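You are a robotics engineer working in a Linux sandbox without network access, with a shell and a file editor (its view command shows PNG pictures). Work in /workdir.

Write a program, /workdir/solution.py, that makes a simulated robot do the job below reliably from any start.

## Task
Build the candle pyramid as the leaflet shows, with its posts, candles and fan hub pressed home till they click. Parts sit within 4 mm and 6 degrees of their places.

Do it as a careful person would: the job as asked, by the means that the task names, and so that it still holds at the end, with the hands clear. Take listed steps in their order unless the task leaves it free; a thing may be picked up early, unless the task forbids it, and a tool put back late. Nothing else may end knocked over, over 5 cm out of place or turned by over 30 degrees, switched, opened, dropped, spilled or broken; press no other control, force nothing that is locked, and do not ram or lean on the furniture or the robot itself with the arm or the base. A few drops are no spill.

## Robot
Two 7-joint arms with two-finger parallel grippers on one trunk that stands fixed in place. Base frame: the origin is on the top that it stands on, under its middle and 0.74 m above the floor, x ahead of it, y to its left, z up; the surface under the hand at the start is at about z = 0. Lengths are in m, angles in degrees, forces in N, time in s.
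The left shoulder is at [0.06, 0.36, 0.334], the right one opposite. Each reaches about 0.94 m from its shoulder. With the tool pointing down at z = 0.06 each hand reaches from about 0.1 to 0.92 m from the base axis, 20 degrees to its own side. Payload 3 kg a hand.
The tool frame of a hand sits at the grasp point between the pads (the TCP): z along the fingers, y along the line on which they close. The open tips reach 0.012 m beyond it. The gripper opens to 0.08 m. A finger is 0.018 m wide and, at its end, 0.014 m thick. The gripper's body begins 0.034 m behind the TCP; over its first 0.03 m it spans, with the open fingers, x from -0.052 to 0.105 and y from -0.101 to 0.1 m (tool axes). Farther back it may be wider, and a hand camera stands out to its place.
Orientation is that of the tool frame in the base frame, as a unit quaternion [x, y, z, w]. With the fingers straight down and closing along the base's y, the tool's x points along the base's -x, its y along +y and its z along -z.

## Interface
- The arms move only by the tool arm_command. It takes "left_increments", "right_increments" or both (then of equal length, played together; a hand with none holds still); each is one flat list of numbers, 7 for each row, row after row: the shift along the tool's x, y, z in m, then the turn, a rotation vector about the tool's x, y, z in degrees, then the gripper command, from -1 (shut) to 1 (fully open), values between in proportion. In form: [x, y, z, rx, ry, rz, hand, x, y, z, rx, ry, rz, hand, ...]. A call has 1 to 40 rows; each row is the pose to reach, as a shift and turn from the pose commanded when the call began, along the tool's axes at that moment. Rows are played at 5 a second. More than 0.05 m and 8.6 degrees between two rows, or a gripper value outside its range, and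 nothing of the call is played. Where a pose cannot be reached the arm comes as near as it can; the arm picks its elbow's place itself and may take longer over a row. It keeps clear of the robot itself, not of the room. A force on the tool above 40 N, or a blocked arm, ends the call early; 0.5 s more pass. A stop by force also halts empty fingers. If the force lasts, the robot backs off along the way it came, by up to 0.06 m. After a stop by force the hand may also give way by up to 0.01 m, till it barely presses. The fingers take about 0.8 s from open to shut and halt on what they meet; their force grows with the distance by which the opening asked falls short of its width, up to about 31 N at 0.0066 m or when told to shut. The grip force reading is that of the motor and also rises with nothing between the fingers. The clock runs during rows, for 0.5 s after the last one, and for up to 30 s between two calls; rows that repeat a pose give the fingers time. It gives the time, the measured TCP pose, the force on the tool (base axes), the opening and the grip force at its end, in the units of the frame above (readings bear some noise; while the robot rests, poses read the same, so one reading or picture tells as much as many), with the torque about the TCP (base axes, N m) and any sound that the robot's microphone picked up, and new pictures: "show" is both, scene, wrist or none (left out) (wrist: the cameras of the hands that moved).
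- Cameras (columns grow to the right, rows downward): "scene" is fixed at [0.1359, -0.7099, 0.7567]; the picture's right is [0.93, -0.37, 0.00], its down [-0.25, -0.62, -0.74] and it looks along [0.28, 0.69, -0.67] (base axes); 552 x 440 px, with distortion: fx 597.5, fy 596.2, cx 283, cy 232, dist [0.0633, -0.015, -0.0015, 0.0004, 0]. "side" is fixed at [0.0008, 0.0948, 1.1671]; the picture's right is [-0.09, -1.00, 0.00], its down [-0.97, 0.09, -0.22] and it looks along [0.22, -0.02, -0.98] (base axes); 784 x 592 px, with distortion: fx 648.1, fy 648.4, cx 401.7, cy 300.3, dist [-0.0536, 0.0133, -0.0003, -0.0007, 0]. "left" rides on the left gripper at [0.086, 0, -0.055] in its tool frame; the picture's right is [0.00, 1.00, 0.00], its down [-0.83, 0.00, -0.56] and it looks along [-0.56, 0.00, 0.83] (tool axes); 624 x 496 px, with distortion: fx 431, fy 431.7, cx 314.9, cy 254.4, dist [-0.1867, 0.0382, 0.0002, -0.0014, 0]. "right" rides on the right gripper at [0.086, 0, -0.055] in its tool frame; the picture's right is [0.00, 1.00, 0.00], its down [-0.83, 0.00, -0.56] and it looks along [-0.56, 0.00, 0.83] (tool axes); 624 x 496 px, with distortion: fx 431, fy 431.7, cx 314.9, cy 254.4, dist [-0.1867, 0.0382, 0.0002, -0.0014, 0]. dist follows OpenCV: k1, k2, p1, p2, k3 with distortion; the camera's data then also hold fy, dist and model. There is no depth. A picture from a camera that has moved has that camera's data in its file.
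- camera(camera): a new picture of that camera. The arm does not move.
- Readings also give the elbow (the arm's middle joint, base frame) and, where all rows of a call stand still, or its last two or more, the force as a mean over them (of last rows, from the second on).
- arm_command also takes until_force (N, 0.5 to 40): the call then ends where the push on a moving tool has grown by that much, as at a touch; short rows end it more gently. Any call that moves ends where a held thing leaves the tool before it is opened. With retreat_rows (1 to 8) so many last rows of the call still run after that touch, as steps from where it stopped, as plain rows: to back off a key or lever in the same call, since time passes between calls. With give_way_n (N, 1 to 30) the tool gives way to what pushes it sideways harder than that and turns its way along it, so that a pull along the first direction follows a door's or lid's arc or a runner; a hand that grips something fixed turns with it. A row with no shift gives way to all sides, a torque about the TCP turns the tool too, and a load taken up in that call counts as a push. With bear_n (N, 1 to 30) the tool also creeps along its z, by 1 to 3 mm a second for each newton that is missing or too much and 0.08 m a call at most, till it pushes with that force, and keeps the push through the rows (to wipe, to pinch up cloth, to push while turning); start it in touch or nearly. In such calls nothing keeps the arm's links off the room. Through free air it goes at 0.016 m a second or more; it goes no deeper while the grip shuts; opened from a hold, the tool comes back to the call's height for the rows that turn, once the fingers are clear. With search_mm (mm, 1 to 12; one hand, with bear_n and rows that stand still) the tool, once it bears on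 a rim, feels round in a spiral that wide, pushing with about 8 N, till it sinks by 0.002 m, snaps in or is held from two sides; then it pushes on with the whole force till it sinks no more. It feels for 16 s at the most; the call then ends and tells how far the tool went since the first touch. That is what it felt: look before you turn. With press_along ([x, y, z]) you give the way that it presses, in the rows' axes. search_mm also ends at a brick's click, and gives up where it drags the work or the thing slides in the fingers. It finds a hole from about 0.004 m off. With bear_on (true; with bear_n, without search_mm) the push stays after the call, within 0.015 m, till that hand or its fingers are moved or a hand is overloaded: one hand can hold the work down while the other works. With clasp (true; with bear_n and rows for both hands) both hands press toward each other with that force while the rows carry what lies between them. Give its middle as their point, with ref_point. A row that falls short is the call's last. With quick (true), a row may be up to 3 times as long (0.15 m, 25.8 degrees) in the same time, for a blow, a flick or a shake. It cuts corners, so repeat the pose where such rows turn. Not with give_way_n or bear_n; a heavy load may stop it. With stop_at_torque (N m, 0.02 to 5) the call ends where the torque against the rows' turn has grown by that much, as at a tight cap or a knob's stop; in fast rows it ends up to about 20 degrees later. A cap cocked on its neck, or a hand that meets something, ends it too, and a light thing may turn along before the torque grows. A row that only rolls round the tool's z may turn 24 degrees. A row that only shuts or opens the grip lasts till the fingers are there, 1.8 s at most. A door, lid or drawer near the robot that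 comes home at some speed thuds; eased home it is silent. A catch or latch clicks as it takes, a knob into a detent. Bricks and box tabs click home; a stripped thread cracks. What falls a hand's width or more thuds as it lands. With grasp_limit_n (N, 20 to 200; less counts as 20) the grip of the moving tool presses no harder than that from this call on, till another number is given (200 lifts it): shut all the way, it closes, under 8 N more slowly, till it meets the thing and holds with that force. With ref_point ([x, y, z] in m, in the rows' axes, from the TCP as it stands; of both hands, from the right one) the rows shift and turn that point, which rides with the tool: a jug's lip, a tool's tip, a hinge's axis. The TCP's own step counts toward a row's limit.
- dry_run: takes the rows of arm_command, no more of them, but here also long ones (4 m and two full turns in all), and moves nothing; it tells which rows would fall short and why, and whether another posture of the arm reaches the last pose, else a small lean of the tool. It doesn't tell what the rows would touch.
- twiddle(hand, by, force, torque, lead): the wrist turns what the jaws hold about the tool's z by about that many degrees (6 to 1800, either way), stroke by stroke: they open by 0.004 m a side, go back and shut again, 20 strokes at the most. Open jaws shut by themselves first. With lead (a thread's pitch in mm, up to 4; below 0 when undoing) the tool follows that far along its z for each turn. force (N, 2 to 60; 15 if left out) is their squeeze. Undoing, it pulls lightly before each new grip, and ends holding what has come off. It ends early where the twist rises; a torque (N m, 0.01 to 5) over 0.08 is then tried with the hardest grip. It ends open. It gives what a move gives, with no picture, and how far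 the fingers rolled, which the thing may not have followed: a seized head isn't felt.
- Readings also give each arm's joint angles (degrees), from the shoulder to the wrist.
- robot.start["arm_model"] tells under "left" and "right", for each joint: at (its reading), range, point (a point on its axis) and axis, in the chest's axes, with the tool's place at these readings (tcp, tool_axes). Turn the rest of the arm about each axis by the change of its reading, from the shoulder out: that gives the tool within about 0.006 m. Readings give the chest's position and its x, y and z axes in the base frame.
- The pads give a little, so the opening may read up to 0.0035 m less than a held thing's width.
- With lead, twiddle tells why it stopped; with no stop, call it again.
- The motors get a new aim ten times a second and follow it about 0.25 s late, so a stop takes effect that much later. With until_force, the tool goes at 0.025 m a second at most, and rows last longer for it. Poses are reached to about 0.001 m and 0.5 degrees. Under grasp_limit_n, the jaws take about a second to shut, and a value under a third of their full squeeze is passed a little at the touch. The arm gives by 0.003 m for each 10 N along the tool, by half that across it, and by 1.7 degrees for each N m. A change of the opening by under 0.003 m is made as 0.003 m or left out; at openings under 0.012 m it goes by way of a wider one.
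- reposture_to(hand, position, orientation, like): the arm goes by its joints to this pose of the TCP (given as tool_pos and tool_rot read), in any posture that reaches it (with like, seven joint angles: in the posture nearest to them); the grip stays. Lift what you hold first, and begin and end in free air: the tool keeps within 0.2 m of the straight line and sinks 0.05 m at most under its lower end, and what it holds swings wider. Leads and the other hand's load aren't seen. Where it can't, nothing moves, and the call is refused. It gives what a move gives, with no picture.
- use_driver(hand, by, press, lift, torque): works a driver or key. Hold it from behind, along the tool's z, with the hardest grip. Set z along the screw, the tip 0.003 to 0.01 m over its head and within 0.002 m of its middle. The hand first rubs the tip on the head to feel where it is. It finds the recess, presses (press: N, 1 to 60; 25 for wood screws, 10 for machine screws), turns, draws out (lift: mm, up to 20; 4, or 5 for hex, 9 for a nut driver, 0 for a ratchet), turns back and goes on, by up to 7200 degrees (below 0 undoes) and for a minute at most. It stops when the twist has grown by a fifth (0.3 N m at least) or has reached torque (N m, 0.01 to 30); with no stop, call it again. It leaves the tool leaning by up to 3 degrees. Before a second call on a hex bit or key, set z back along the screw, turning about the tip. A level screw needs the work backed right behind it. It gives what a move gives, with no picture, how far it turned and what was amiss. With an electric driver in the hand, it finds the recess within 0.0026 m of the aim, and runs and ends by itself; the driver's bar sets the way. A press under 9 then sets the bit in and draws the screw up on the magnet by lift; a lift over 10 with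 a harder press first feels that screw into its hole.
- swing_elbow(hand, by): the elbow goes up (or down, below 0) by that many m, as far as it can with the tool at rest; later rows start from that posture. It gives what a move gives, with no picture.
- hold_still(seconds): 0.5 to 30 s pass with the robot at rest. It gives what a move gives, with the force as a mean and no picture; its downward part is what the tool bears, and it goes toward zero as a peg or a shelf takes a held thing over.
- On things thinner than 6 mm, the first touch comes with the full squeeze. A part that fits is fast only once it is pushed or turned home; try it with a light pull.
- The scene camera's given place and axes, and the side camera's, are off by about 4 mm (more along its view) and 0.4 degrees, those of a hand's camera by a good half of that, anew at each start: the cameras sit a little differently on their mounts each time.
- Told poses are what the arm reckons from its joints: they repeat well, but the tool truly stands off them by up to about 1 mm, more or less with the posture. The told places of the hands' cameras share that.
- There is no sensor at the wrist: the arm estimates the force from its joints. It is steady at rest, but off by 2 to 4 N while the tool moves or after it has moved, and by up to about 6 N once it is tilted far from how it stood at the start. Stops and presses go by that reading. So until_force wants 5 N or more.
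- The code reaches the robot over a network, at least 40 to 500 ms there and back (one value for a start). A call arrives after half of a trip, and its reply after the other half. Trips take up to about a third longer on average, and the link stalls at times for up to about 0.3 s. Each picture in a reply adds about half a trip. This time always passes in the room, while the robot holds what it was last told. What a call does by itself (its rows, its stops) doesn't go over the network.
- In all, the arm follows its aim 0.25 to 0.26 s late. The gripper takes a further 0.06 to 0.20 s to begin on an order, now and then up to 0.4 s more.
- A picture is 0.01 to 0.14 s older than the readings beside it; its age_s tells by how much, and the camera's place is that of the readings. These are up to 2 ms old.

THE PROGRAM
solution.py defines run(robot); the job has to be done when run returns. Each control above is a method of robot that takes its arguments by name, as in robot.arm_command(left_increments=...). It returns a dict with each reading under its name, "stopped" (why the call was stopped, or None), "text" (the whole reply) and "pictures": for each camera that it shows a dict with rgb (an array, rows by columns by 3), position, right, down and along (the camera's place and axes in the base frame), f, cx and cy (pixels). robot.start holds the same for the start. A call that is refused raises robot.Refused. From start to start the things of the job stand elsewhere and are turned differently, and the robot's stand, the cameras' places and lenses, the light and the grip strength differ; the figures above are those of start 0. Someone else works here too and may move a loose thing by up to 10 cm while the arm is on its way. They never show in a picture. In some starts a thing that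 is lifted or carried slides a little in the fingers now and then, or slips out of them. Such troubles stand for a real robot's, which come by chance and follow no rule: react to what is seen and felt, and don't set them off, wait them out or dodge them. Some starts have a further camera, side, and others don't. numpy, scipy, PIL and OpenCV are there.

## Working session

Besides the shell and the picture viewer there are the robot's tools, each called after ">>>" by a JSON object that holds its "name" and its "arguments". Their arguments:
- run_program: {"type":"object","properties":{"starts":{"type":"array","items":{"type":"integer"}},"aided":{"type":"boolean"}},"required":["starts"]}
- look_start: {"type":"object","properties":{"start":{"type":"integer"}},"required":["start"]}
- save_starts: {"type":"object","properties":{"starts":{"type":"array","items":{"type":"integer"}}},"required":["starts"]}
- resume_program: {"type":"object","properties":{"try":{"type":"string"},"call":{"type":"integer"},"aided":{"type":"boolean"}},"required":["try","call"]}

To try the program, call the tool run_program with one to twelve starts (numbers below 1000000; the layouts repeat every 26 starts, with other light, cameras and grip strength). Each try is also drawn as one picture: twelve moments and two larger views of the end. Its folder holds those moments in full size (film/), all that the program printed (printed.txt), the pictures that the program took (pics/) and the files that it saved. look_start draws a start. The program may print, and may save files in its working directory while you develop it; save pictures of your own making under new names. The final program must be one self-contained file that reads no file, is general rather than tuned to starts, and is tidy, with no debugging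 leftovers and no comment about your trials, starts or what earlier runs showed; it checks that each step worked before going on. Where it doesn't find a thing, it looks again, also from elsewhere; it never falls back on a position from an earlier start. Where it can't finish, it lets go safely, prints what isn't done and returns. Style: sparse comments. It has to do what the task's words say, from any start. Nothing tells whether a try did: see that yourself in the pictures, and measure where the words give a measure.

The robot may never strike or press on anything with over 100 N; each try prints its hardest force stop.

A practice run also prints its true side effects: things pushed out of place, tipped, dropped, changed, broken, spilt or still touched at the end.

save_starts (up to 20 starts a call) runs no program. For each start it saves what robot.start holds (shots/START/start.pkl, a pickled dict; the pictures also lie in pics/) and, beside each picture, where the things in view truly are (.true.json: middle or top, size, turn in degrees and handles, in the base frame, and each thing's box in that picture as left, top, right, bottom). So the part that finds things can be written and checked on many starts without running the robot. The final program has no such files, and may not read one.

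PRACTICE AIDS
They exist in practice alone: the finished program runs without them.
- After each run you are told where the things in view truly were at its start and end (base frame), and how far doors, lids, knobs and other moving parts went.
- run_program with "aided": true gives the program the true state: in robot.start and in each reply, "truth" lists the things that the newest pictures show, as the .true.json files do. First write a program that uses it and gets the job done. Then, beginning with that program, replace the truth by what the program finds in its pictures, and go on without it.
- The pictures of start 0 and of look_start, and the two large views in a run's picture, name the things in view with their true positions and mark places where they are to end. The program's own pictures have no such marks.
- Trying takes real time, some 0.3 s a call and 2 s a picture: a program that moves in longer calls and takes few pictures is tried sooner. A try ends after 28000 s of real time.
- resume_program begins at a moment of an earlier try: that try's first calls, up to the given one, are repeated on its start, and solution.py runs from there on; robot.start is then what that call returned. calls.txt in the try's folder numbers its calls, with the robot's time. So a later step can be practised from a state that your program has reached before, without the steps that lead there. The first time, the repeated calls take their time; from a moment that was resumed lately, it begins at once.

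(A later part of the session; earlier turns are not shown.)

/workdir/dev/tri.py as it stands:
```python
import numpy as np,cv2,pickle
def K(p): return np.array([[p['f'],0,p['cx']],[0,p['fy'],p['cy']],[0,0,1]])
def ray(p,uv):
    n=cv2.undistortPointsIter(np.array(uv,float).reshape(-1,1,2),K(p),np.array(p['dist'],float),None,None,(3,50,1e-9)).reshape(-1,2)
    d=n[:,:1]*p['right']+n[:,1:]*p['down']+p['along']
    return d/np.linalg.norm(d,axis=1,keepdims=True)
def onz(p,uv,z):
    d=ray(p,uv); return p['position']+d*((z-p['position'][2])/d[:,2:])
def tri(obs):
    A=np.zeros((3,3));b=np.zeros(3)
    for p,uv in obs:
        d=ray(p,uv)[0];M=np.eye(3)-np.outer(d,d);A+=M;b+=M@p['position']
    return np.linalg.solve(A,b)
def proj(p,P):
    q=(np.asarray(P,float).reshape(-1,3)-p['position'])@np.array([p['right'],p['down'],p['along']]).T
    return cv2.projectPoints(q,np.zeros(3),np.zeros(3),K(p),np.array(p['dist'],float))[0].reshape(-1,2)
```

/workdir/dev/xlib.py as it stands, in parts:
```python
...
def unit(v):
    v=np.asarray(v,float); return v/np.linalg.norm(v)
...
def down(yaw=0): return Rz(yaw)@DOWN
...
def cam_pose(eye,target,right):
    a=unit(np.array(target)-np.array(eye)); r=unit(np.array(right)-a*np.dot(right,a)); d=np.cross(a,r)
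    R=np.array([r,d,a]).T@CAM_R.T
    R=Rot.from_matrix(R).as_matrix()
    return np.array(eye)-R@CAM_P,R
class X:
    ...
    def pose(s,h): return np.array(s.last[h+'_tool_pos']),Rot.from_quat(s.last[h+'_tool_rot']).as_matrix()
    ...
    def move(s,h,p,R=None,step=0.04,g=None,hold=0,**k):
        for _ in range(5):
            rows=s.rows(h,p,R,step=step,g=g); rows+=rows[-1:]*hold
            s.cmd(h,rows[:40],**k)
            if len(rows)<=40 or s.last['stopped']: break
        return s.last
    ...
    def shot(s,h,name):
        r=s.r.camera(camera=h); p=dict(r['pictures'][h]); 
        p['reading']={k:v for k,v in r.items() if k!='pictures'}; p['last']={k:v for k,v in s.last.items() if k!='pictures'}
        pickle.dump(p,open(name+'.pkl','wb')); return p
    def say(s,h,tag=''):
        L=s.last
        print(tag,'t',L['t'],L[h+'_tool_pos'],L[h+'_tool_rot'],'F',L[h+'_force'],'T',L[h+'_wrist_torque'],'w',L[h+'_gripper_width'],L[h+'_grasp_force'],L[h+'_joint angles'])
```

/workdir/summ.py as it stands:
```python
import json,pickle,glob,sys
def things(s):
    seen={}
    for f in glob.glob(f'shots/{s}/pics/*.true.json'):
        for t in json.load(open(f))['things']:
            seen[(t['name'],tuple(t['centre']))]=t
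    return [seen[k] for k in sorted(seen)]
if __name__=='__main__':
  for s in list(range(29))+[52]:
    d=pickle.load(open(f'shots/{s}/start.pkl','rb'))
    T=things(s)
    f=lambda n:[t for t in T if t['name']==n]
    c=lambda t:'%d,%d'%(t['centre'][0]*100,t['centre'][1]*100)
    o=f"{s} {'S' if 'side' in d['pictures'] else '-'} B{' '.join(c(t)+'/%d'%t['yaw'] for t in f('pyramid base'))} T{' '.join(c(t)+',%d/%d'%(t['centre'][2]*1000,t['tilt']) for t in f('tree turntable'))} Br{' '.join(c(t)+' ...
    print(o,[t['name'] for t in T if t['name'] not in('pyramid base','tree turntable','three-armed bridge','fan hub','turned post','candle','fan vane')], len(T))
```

View /workdir/v/m.png

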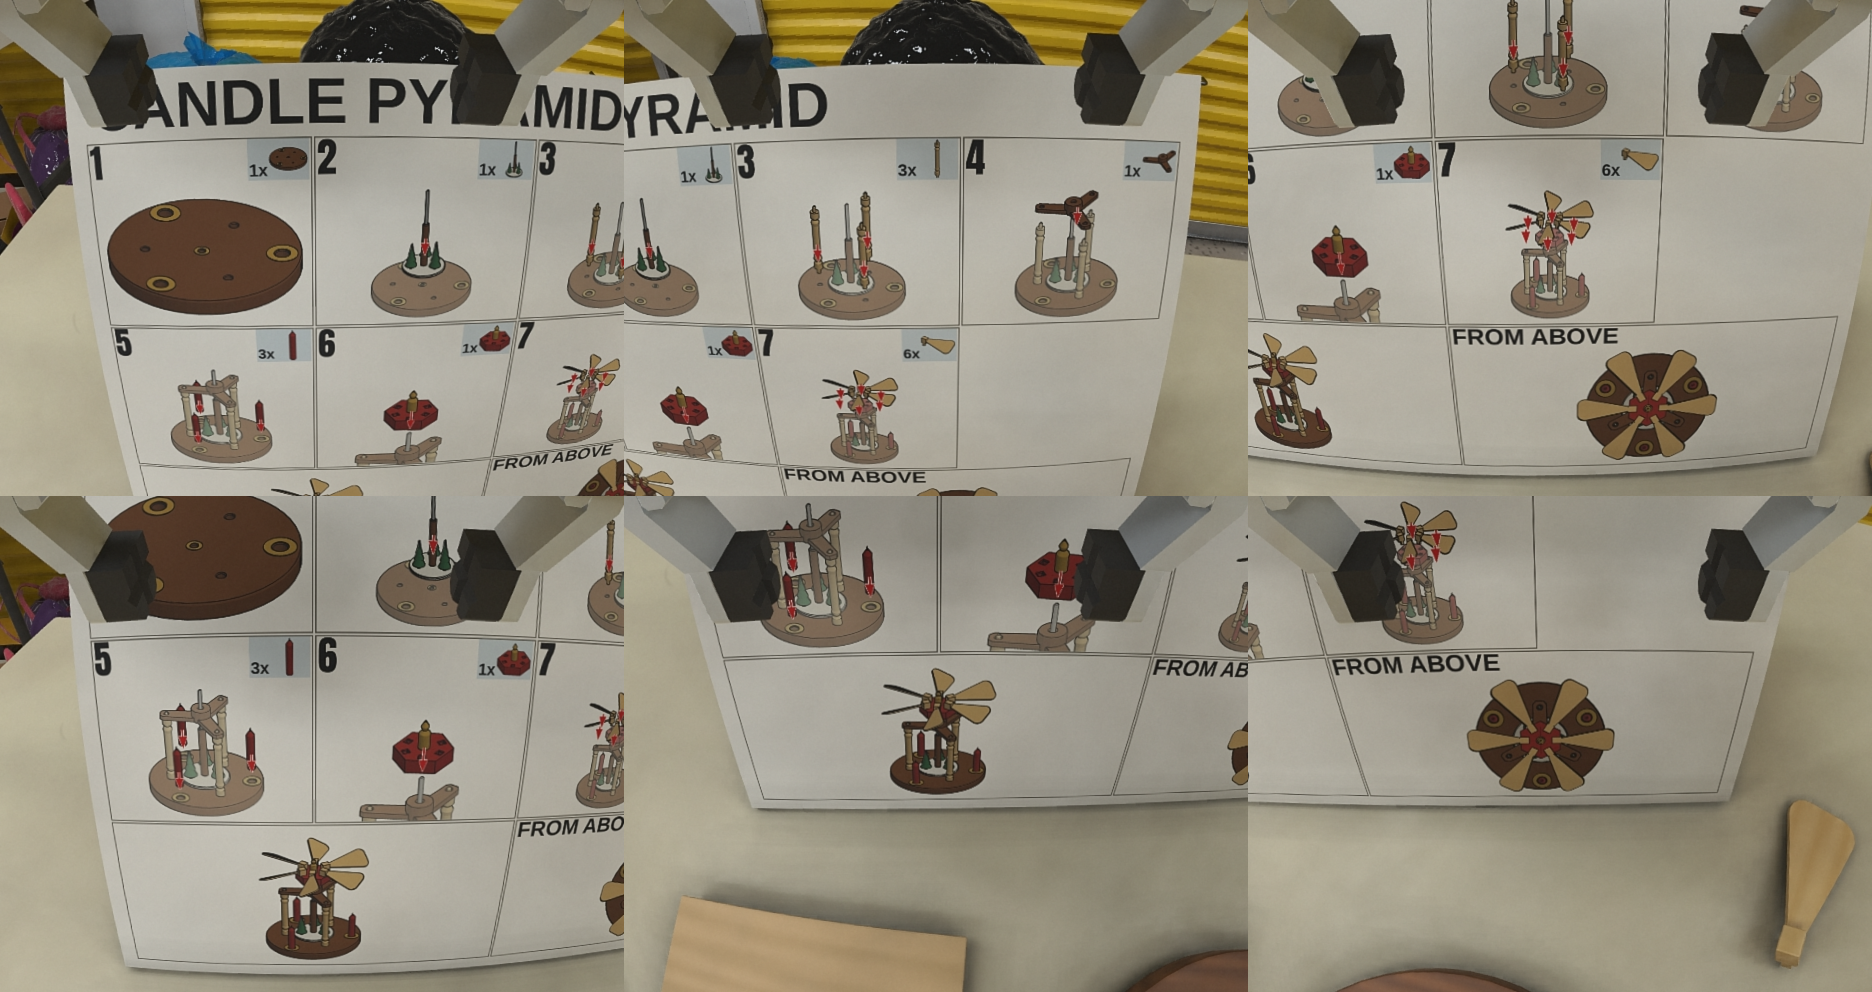

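```bash
cd /workdir
cat >> dev/xlib.py <<'E'

def skew(a): return np.array([[0,-a[2],a[1]],[a[2],0,-a[0]],[-a[1],a[0],0]])
class Kin:
    def __init__(s,start,h):
        m=start['arm_model'][h]; c=np.array(start['chest position'])
        s.at=np.radians(m['at']); s.lim=np.radians(m['range']); s.pt=np.array(m['point'])+c
        s.ax=np.array([unit(a) for a in m['axis']]); s.tcp=np.array(m['tcp'])+c
        s.R0=Rot.from_matrix(np.array(m['tool_axes']).T).as_matrix()
        s.K=[skew(a) for a in s.ax]; s.K2=[k@k for k in s.K]
    def fk(s,q):
        R=np.eye(3);t=np.zeros(3);P=[];A=[]
        for i in range(7):
            P.append(R@s.pt[i]+t);A.append(R@s.ax[i]);d=q[i]-s.at[i]
            Q=np.eye(3)+np.sin(d)*s.K[i]+(1-np.cos(d))*s.K2[i]
            t=t+R@(s.pt[i]-Q@s.pt[i]);R=R@Q
        return R@s.tcp+t,R@s.R0,np.array(P),np.array(A)
    def ik(s,p,R,q,n=60):
        q=np.array(q,float)
        for _ in range(n):
            a,B,P,A=s.fk(q)
            e=np.r_[p-a,0.3*Rot.from_matrix(R@B.T).as_rotvec()]
            if np.linalg.norm(e)<1e-4: return q,True
            J=np.vstack([np.cross(A,a-P).T,0.3*A.T])
            dq=J.T@np.linalg.solve(J@J.T+1e-4*np.eye(6),e)
            dq*=min(1,0.3/np.abs(dq).max())
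            q=np.clip(q+dq,s.lim[:,0]+.03,s.lim[:,1]-.03)
        return q,False
E
cat > dev/e2.py <<'E'
def views(x,h,name,tgt,lst,safe=0.33):
    kin=Kin(x.r.start,h)
    for k,(az,el,dist,flip) in enumerate(lst):
        a,e=np.radians([az,el]); d=np.array([np.cos(a)*np.cos(e),np.sin(a)*np.cos(e),-np.sin(e)])
        right=np.array([-np.sin(a),np.cos(a),0])*(-1 if flip else 1)
        p,R=cam_pose(np.array(tgt)-d*dist,tgt,right)
        q,ok=kin.ik(p,R,np.radians(x.last[h+'_joint angles']))
        if not ok: print('skip',name,k); continue
        p0,R0=x.pose(h)
        x.move(h,[p0[0],p0[1],max(safe,p0[2])]); x.move(h,[p[0],p[1],max(safe,p[2])],R); x.move(h,p,R); x.say(h,f'{name}{k}')
        x.shot(h,f'{name}{k}')
    p0,R0=x.pose(h); x.move(h,[p0[0],p0[1],max(0.33,p0[2])])
def run(robot):
    x=X(robot)
    x.move('left',(0.45,0.5,0.35))
    views(x,'right','tt',(0.737,-0.05,0.1),[(45,30,0.26,0),(45,15,0.26,0)])
    views(x,'right','ttl',(0.737,-0.05,0.03),[(45,20,0.2,0),(45,80,0.32,0)])
    views(x,'right','post',(0.49,-0.22,0.09),[(60,25,0.22,0),(120,25,0.22,0),(90,85,0.22,0)])
    views(x,'right','br',(0.381,-0.422,0.01),[(0,89,0.17,0),(80,25,0.18,0),(0,56,0.17,0)],0.25)
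    x.move('right',(0.45,-0.5,0.35),down(0))
    views(x,'left','base',(0.448,0.056,0.02),[(-40,89,0.24,0),(-40,56,0.2,0)])
    views(x,'left','hub',(0.631,0.085,0.025),[(-40,89,0.16,0),(-60,20,0.17,0),(-40,56,0.15,0)],0.2)
    views(x,'left','vane',(0.643,0.398,0.01),[(0,89,0.14,0),(-54,22,0.18,0),(36,22,0.17,0),(126,35,0.17,0),(36,56,0.14,0),(-54,56,0.14,0),(-144,45,0.15,1)],0.2)
    views(x,'left','vr',(0.463,0.288,0.03),[(0,89,0.14,0),(-81,22,0.18,0),(-171,45,0.15,1)],0.2)
E
cat dev/xlib.py dev/e2.py > solution.py
```

```text
(no output)
```

>>> {"name": "run_program", "arguments": {"starts": [6], "aided": true}}

```text
start 6: the program ran to its end; ended at 142 s after 102 calls; force stops 0; side effects: none; picture: runs/004_start6/film.png
truly, at the start (base frame, m): pyramid base middle [0.448, 0.056, 0.011], turned 86.0 degrees; tree turntable middle [0.737, -0.05, 0.1], turned -127.0 degrees; three-armed bridge middle [0.381, -0.422, 0.011], turned -117.0 degrees; fan vane middle [0.463, 0.288, 0.03], turned -81.0 degrees; fan vane middle [0.643, 0.398, 0.008], turned -54.0 degrees; fan vane middle [0.325, 0.265, 0.03], turned -81.0 degrees; fan vane middle [0.638, 0.185, 0.008], turned 170.0 degrees; fan vane middle [0.478, 0.458, 0.008], turned -11.0 degrees; fan vane middle [0.253, 0.387, 0.008], turned 151.0 degrees; turned post middle [0.474, -0.255, 0.085], turned 95.0 degrees; turned post middle [0.47, -0.205, 0.085], turned 95.0 degrees; turned post middle [0.466, -0.156, 0.085], turned 95.0 degrees; candle middle [0.523, -0.251, 0.049], turned 95.0 degrees; candle middle [0.52, -0.201, 0.049], turned 95.0 degrees; candle middle [0.516, -0.152, 0.049], turned 95.0 degrees; fan hub middle [0.631, 0.085, 0.027], turned 136.0 degrees
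truly, at the end (base frame, m): pyramid base middle [0.448, 0.056, 0.011], turned 86.0 degrees; tree turntable middle [0.737, -0.05, 0.1], turned -127.0 degrees; three-armed bridge middle [0.381, -0.422, 0.011], turned -117.0 degrees; fan vane middle [0.463, 0.288, 0.03], turned -81.0 degrees; fan vane middle [0.643, 0.398, 0.008], turned -54.0 degrees; fan vane middle [0.325, 0.265, 0.03], turned -81.0 degrees; fan vane middle [0.638, 0.185, 0.008], turned 170.0 degrees; fan vane middle [0.478, 0.458, 0.008], turned -11.0 degrees; fan vane middle [0.253, 0.387, 0.008], turned 151.0 degrees; turned post middle [0.474, -0.255, 0.085], turned 95.0 degrees; turned post middle [0.47, -0.205, 0.085], turned 95.0 degrees; turned post middle [0.466, -0.156, 0.085], turned 95.0 degrees; candle middle [0.523, -0.251, 0.049], turned 95.0 degrees; candle middle [0.52, -0.201, 0.049], turned 95.0 degrees; candle middle [0.516, -0.152, 0.049], turned 95.0 degrees; fan hub middle [0.631, 0.085, 0.027], turned 136.0 degrees
9.2, 155.9, 57.5, 47.4, -159.8]
br2 t 52.6 [0.3718, -0.4229, 0.096] [-0.001, 1.0, -0.002, -0.003] F [1.1, 0.1, 0.7] T [0.01, 0.11, 0.04] w 0.08 0.1 [-15.5, -4.6, 4.4, 170.4, 0.4, 14.5, -11.6]
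base0 t 61.4 [0.4763, 0.0316, 0.1662] [0.326, 0.902, 0.095, -0.269] F [-0.6, -0.5, 1.5] T [0.0, -0.11, 0.0] w 0.08 0.1 [24.2, 29.5, 16.2, 101.6, -7.2, 83.4, 4.1]
base1 t 66.3 [0.427, 0.0725, 0.1314] [0.342, 0.94, 0.002, -0.004] F [-0.8, -0.7, 1.3] T [0.07, -0.1, 0.02] w 0.08 0.1 [20.4, 7.9, 17.1, 143.7, -4.8, 29.3, 1.5]
hub0 t 72.5 [0.6608, 0.0592, 0.0918] [0.331, 0.899, 0.097, -0.268] F [0.2, 0.5, 1.3] T [-0.02, 0.06, 0.07] w 0.08 0.0 [24.2, 66.6, 9.5, 46.5, -14.1, 100.3, -8.2]
hub1 t 78.1 [0.6017, 0.1341, 0.0882] [0.476, 0.823, -0.153, 0.268] F [0.2, 0.9, -0.5] T [-0.08, 0.0, 0.11] w 0.08 0.1 [-25.7, 39.9, 51.1, 129.5, 49.6, -4.9, -99.5]
hub2 t 82.4 [0.6331, 0.083, 0.094] [0.343, 0.939, -0.001, 0.001] F [-0.1, 1.2, 2.0] T [-0.12, 0.02, 0.02] w 0.08 0.1 [15.9, 34.4, 10.3, 107.6, -9.1, 38.6, -8.6]
vane0 t 88.9 [0.683, 0.3984, 0.0567] [0.002, 0.958, 0.0, -0.287] F [1.0, -0.6, -0.3] T [0.12, 0.07, -0.05] w 0.08 0.1 [-2.0, 55.9, -1.4, 71.0, -0.6, 86.5, -3.1]
vane1 t 94.9 [0.604, 0.4514, 0.0786] [0.433, 0.853, -0.134, 0.259] F [-0.7, 0.1, 0.0] T [-0.14, -0.03, 0.09] w 0.08 0.0 [-29.3, 26.3, 16.3, 127.9, 61.7, 28.0, -125.2]
vane2 t 101.5 [0.5977, 0.3653, 0.0759] [-0.292, 0.91, 0.091, 0.28] F [-0.1, 1.3, -0.1] T [-0.09, 0.05, 0.05] w 0.08 0.2 [45.9, 37.2, -29.6, 135.6, 59.3, -13.7, -0.5]
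vane3 t 107.6 [0.6664, 0.3667, 0.0868] [0.877, -0.446, -0.161, -0.083] F [0.0, -1.1, 2.0] T [0.05, 0.11, 0.03] w 0.08 0.2 [60.3, 73.4, -71.6, 99.5, 53.8, 71.8, 99.5]
vane4 t 113.7 [0.648, 0.4026, 0.0701] [-0.311, 0.951, 0.0, -0.003] F [-1.0, -0.6, -0.2] T [0.16, -0.11, 0.1] w 0.08 0.1 [48.9, 50.9, -55.3, 113.6, 57.7, 49.2, -3.4]
vane5 t 119.8 [0.6478, 0.3926, 0.0708] [0.455, 0.891, 0.0, 0.0] F [0.3, 1.3, -0.4] T [-0.02, 0.01, 0.16] w 0.08 0.1 [38.9, 40.9, -42.1, 115.6, 43.0, 40.2, -85.1]
skip vane 6
vr0 t 126.6 [0.5019, 0.2885, 0.0769] [-0.003, 0.958, -0.001, -0.287] F [-0.3, 0.9, 2.3] T [0.0, -0.12, 0.07] w 0.08 0.1 [60.4, 43.7, -54.8, 119.5, 37.4, 76.1, -19.7]
vr1 t 132.7 [0.4525, 0.352, 0.0983] [0.621, 0.728, -0.19, 0.219] F [-1.3, 1.2, 0.5] T [-0.15, -0.17, 0.06] w 0.08 0.0 [127.4, -9.4, -134.7, 152.8, 56.2, 33.2, -139.8]
vr2 t 139.7 [0.531, 0.2984, 0.0427] [-0.06, 0.768, -0.051, -0.635] F [0.1, 2.0, 6.3] T [0.01, -0.24, 0.06] w 0.08 0.0 [151.1, -80.7, -132.5, 67.1, -17.8, 124.7, 35.2]
```

```bash
cd /workdir; cat > dev/mont.py <<'E'
import pickle,cv2,numpy as np,sys,os
d=sys.argv[1]; names=sys.argv[2:]
ims=[]
for n in names:
    f=f'{d}/{n}.pkl'
    if not os.path.exists(f): continue
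    im=np.ascontiguousarray(pickle.load(open(f,'rb'))['rgb'][::-1,::-1,::-1]); cv2.putText(im,n,(10,480),0,0.7,(0,0,255),2); ims.append(im)
c=3 if len(ims)>4 or len(ims)==3 else 2
while len(ims)%c: ims.append(ims[0]*0)
cv2.imwrite('/workdir/v/m.png',np.vstack([np.hstack(ims[i:i+c]) for i in range(0,len(ims),c)]))
E
grep -E "skip|STOP" runs/004_start6/printed.txt; python3 dev/mont.py runs/004_start6 tt0 tt1 ttl0 ttl1 post0 post1 post2 br0 br1
```

```text
skip ttl 1
skip vane 6
```

View /workdir/v/m.png

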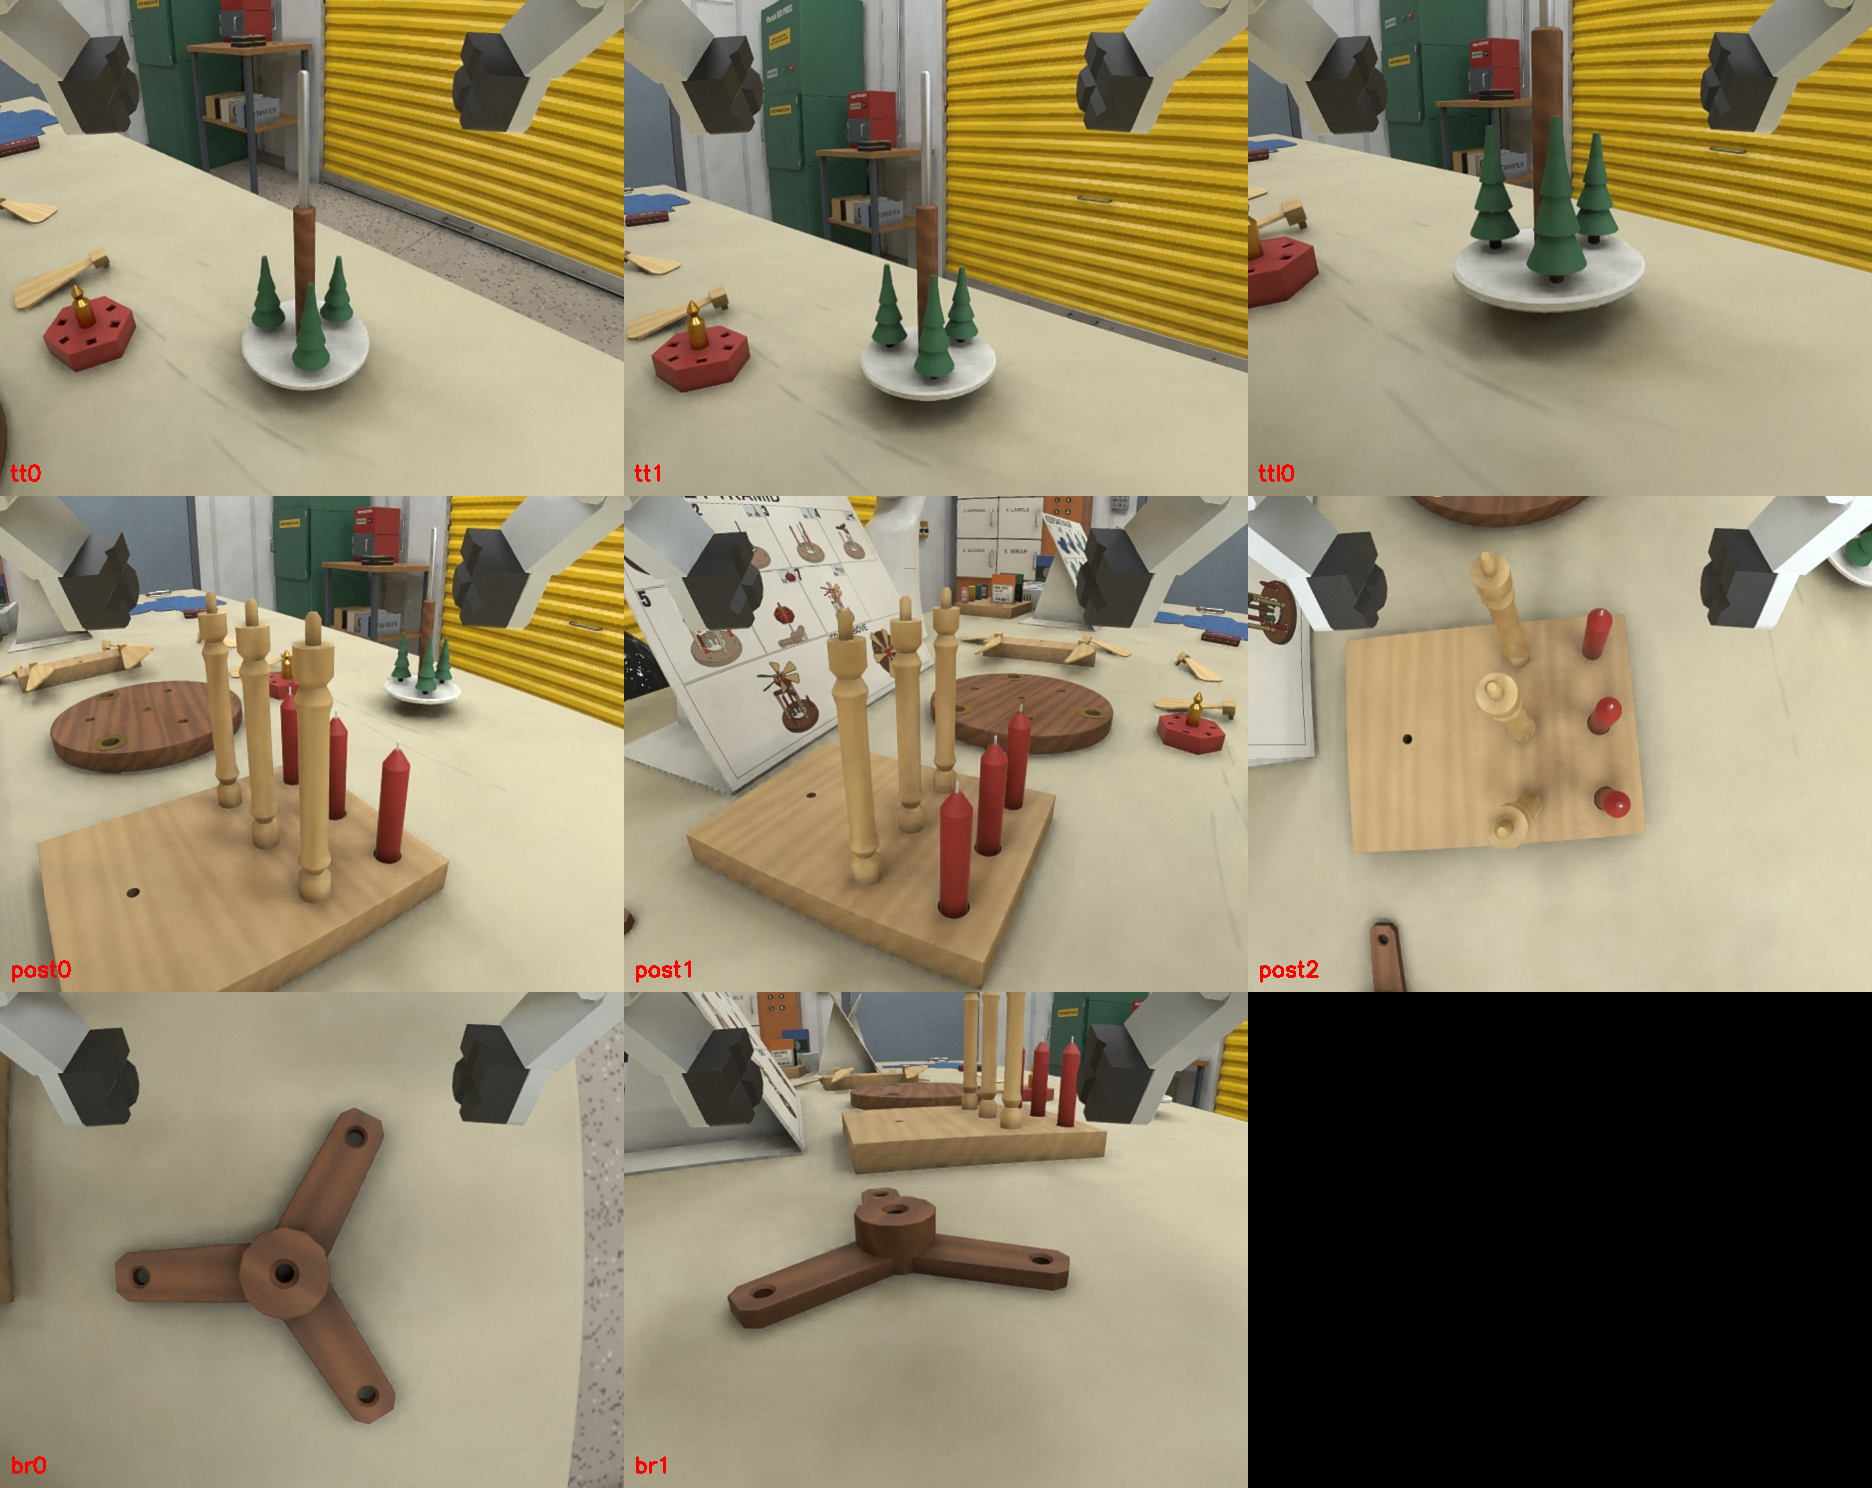

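```bash
cd /workdir && python3 dev/mont.py runs/004_start6 base0 hub0 hub1 hub2 vane0 vane1 vane2 vane3 vr1; cp v/m.png v/m1.png; python3 - <<'E'
import pickle,cv2,numpy as np
ims=[]
for n in 'vane0 vane1 vane2 vane3 vane4 vane5 vr0 vr1 vr2'.split():
    im=pickle.load(open(f'/workdir/runs/004_start6/{n}.pkl','rb'))['rgb'][::-1,::-1,::-1]
    im=cv2.resize(im[242-135:242+135,309-170:309+170],None,fx=1.9,fy=1.9,interpolation=cv2.INTER_CUBIC); cv2.putText(im,n,(10,480),0,0.7,(0,0,255),2); ims.append(im)
cv2.imwrite('/workdir/v/m.png',np.vstack([np.hstack(ims[i:i+3]) for i in range(0,9,3)]))
E
python3 dev/mont.py runs/004_start6 base0 hub0 hub1 hub2;  cp v/m.png v/m1.png;  python3 - <<'E'
import pickle,cv2,numpy as np
ims=[]
for n in 'vane0 vane1 vane2 vane3 vane4 vane5 vr0 vr1 vr2'.split():
    im=pickle.load(open(f'/workdir/runs/004_start6/{n}.pkl','rb'))['rgb'][::-1,::-1,::-1]
    im=cv2.resize(im[242-135:242+135,309-170:309+170],None,fx=1.9,fy=1.9,interpolation=cv2.INTER_CUBIC); cv2.putText(im,n,(10,480),0,0.7,(0,0,255),2); ims.append(im)
cv2.imwrite('/workdir/v/m.png',np.vstack([np.hstack(ims[i:i+3]) for i in range(0,9,3)]))
E
```

```text
(no output)
```

View /workdir/v/m1.png

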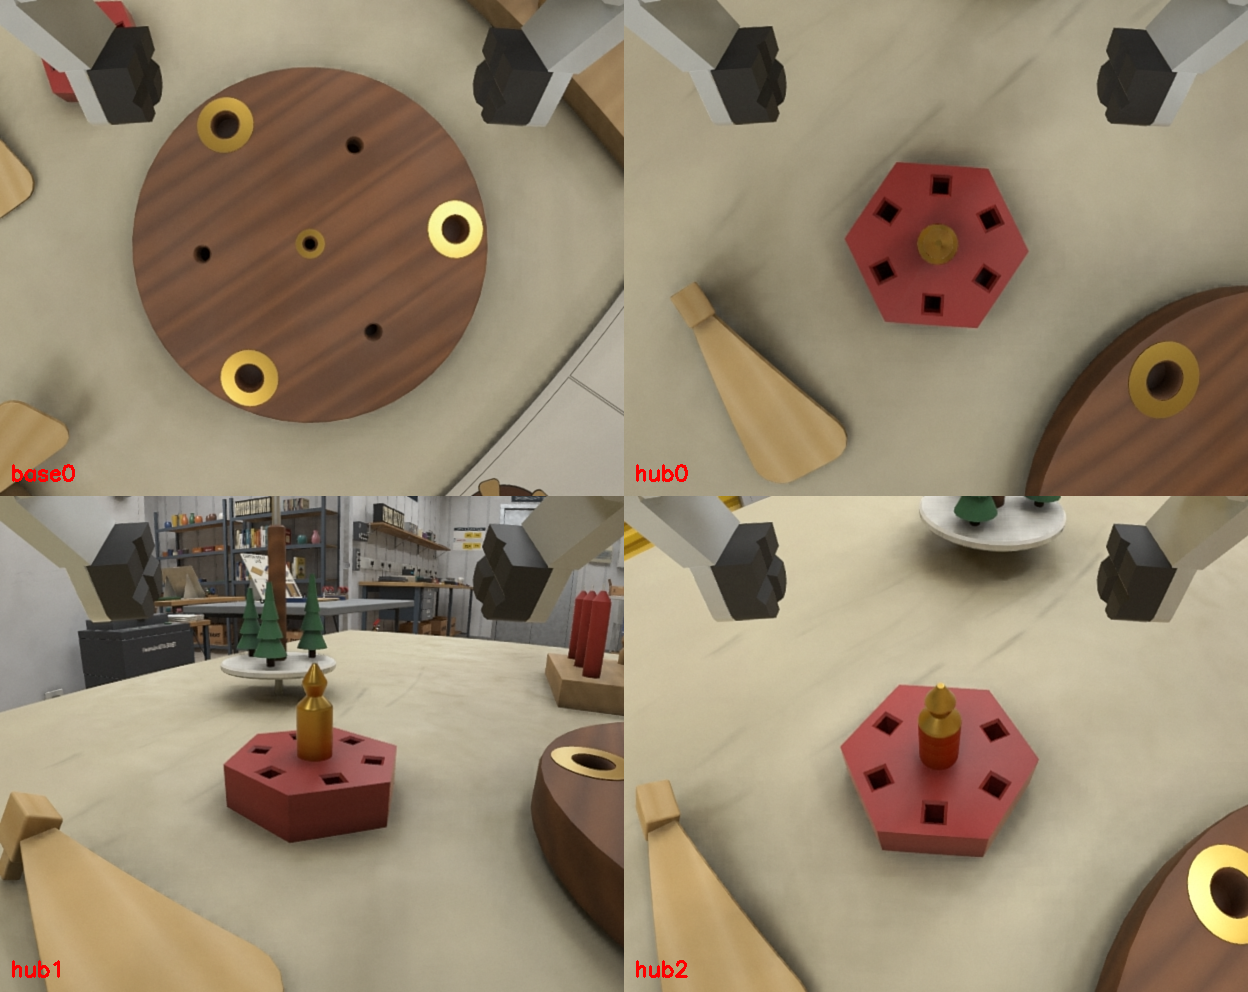

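View /workdir/v/m.png

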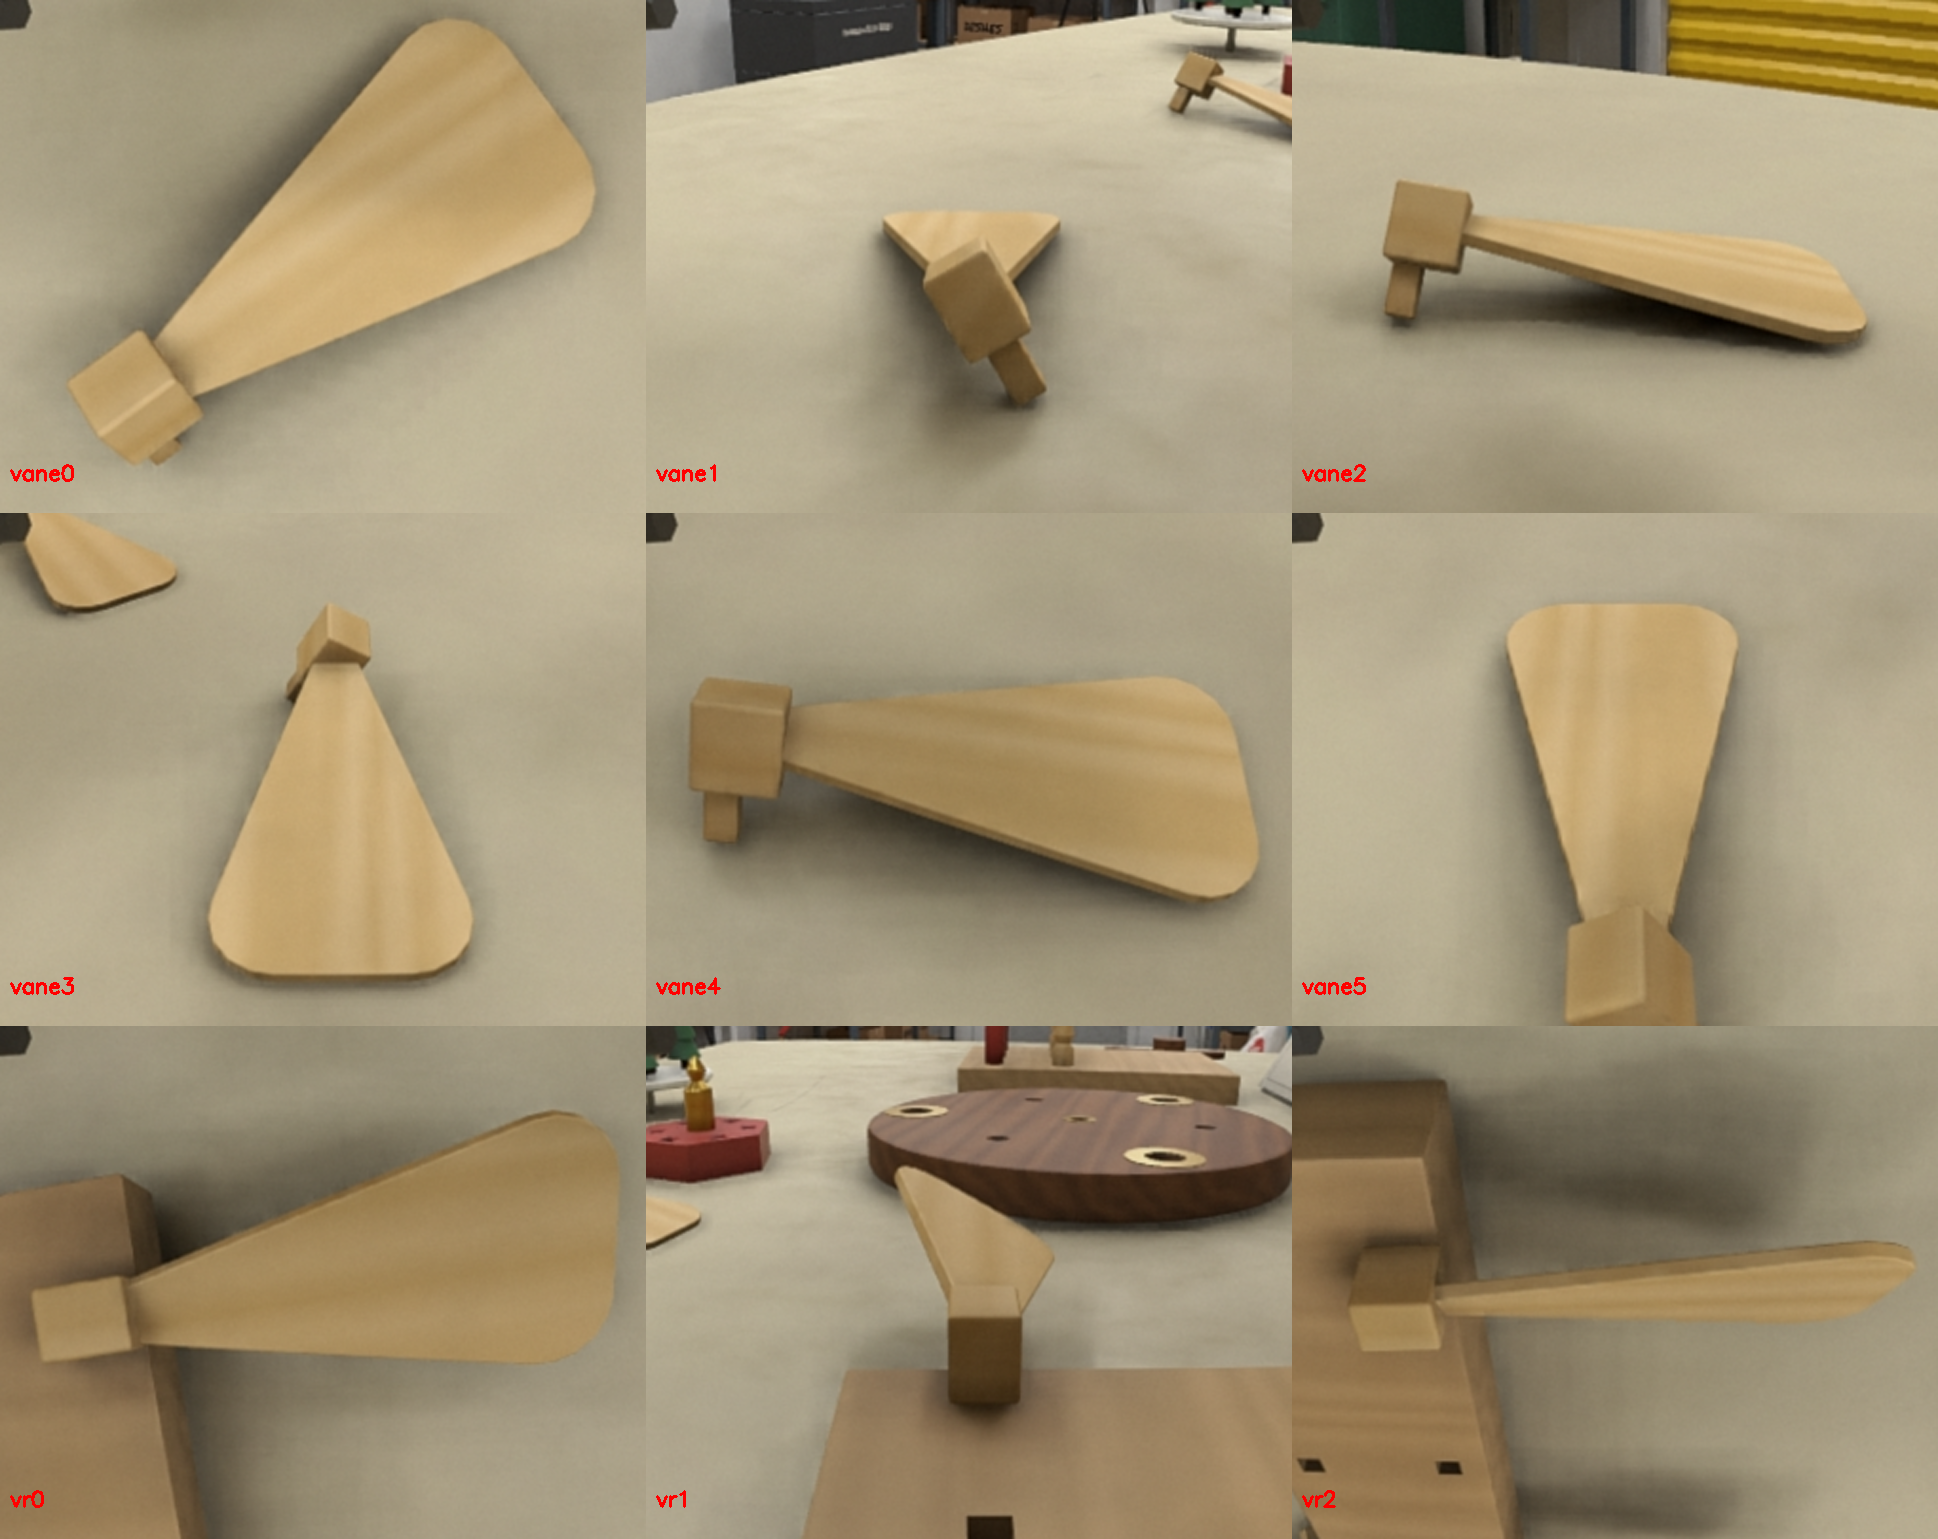

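```bash
cd /workdir/dev && cat > rect.py <<'E'
from tri import *
def load(n,run='004_start6'): return pickle.load(open(f'/workdir/runs/{run}/{n}.pkl','rb'))
def rect(p,o,u,v,ur,vr,s=6,grid=5):
    U,V=np.meshgrid(np.arange(ur[0],ur[1],1/s),np.arange(vr[1],vr[0],-1/s))
    P=np.array(o)+(U[...,None]*np.array(u)+V[...,None]*np.array(v))/1000
    uv=proj(p,P.reshape(-1,3)).reshape(*U.shape,2).astype(np.float32)
    im=cv2.remap(p['rgb'][:,:,::-1].copy(),uv[...,0],uv[...,1],cv2.INTER_CUBIC)
    ov=im.copy()
    for a in range(int(np.ceil(ur[0]/grid))*grid,ur[1],grid): cv2.line(ov,(int((a-ur[0])*s),0),(int((a-ur[0])*s),9999),(255,0,0),1)
    for b in range(int(np.ceil(vr[0]/grid))*grid,vr[1],grid): cv2.line(ov,(0,int((vr[1]-b)*s)),(9999,int((vr[1]-b)*s)),(255,0,0),1)
    im=cv2.addWeighted(im,.8,ov,.2,0)
    for a in range(int(np.ceil(ur[0]/10))*10,ur[1],10): cv2.putText(im,str(a),(int((a-ur[0])*s),12),0,.4,(255,0,0))
    for b in range(int(np.ceil(vr[0]/10))*10,vr[1],10): cv2.putText(im,str(b),(0,int((vr[1]-b)*s)),0,.4,(255,0,0))
    return im
def side(p,c,ur,vr,s=6):
    d=np.r_[np.array(c[:2])-p['position'][:2],0]; d/=np.linalg.norm(d)
    return rect(p,[c[0],c[1],0],[d[1],-d[0],0],[0,0,1],ur,vr,s)
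def hs(ims):
    H=max(i.shape[0] for i in ims); return np.hstack([np.pad(i,((0,H-i.shape[0]),(0,4),(0,0))) for i in ims])
if __name__=='__main__':
    cv2.imwrite('../v/m.png',hs([side(load('post0'),(.474,-.255),(-20,20),(5,170),7),side(load('post1'),(.523,-.251),(-18,18),(5,100),10),side(load('tt1'),(.737,-.05),(-55,55),(0,210),5.5),side(load('hub1'),(.631,.085),(-16,16),(5,65),14)]))
E
python3 rect.py
```

```text
(no output)
```

View /workdir/v/m.png

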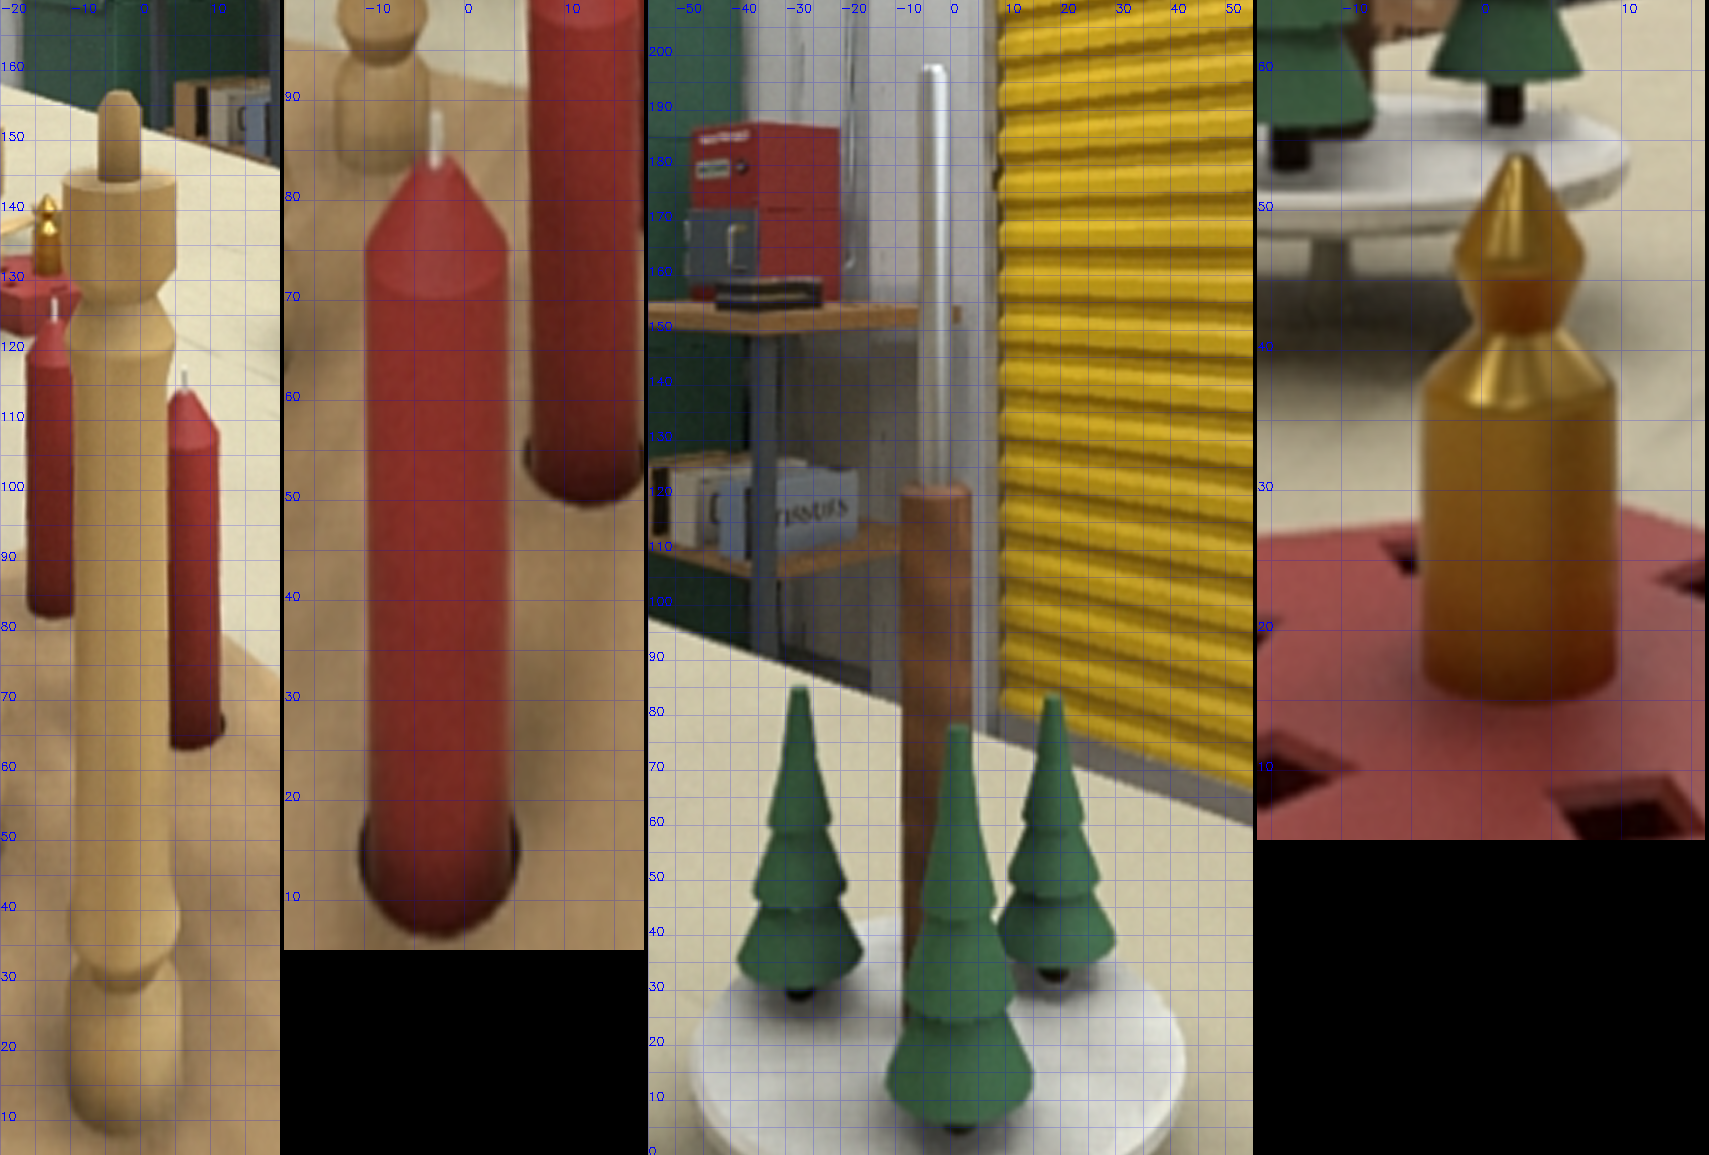

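```bash
cd /workdir/dev && python3 - <<'E'
from rect import *
def top(p,c,z,yaw,ur,vr,s):
    a=np.radians(yaw); return rect(p,[c[0],c[1],z],[np.cos(a),np.sin(a),0],[-np.sin(a),np.cos(a),0],ur,vr,s)
cv2.imwrite('../v/m.png',hs([top(load('base0'),(.448,.056),.022,86,(-108,108),(-108,108),3.2),top(load('br0'),(.381,-.422),.008,-117,(-75,75),(-75,75),4.5),top(load('hub0'),(.631,.085),.018,136,(-40,40),(-40,40),7)]))
E
```

```text
(no output)
```

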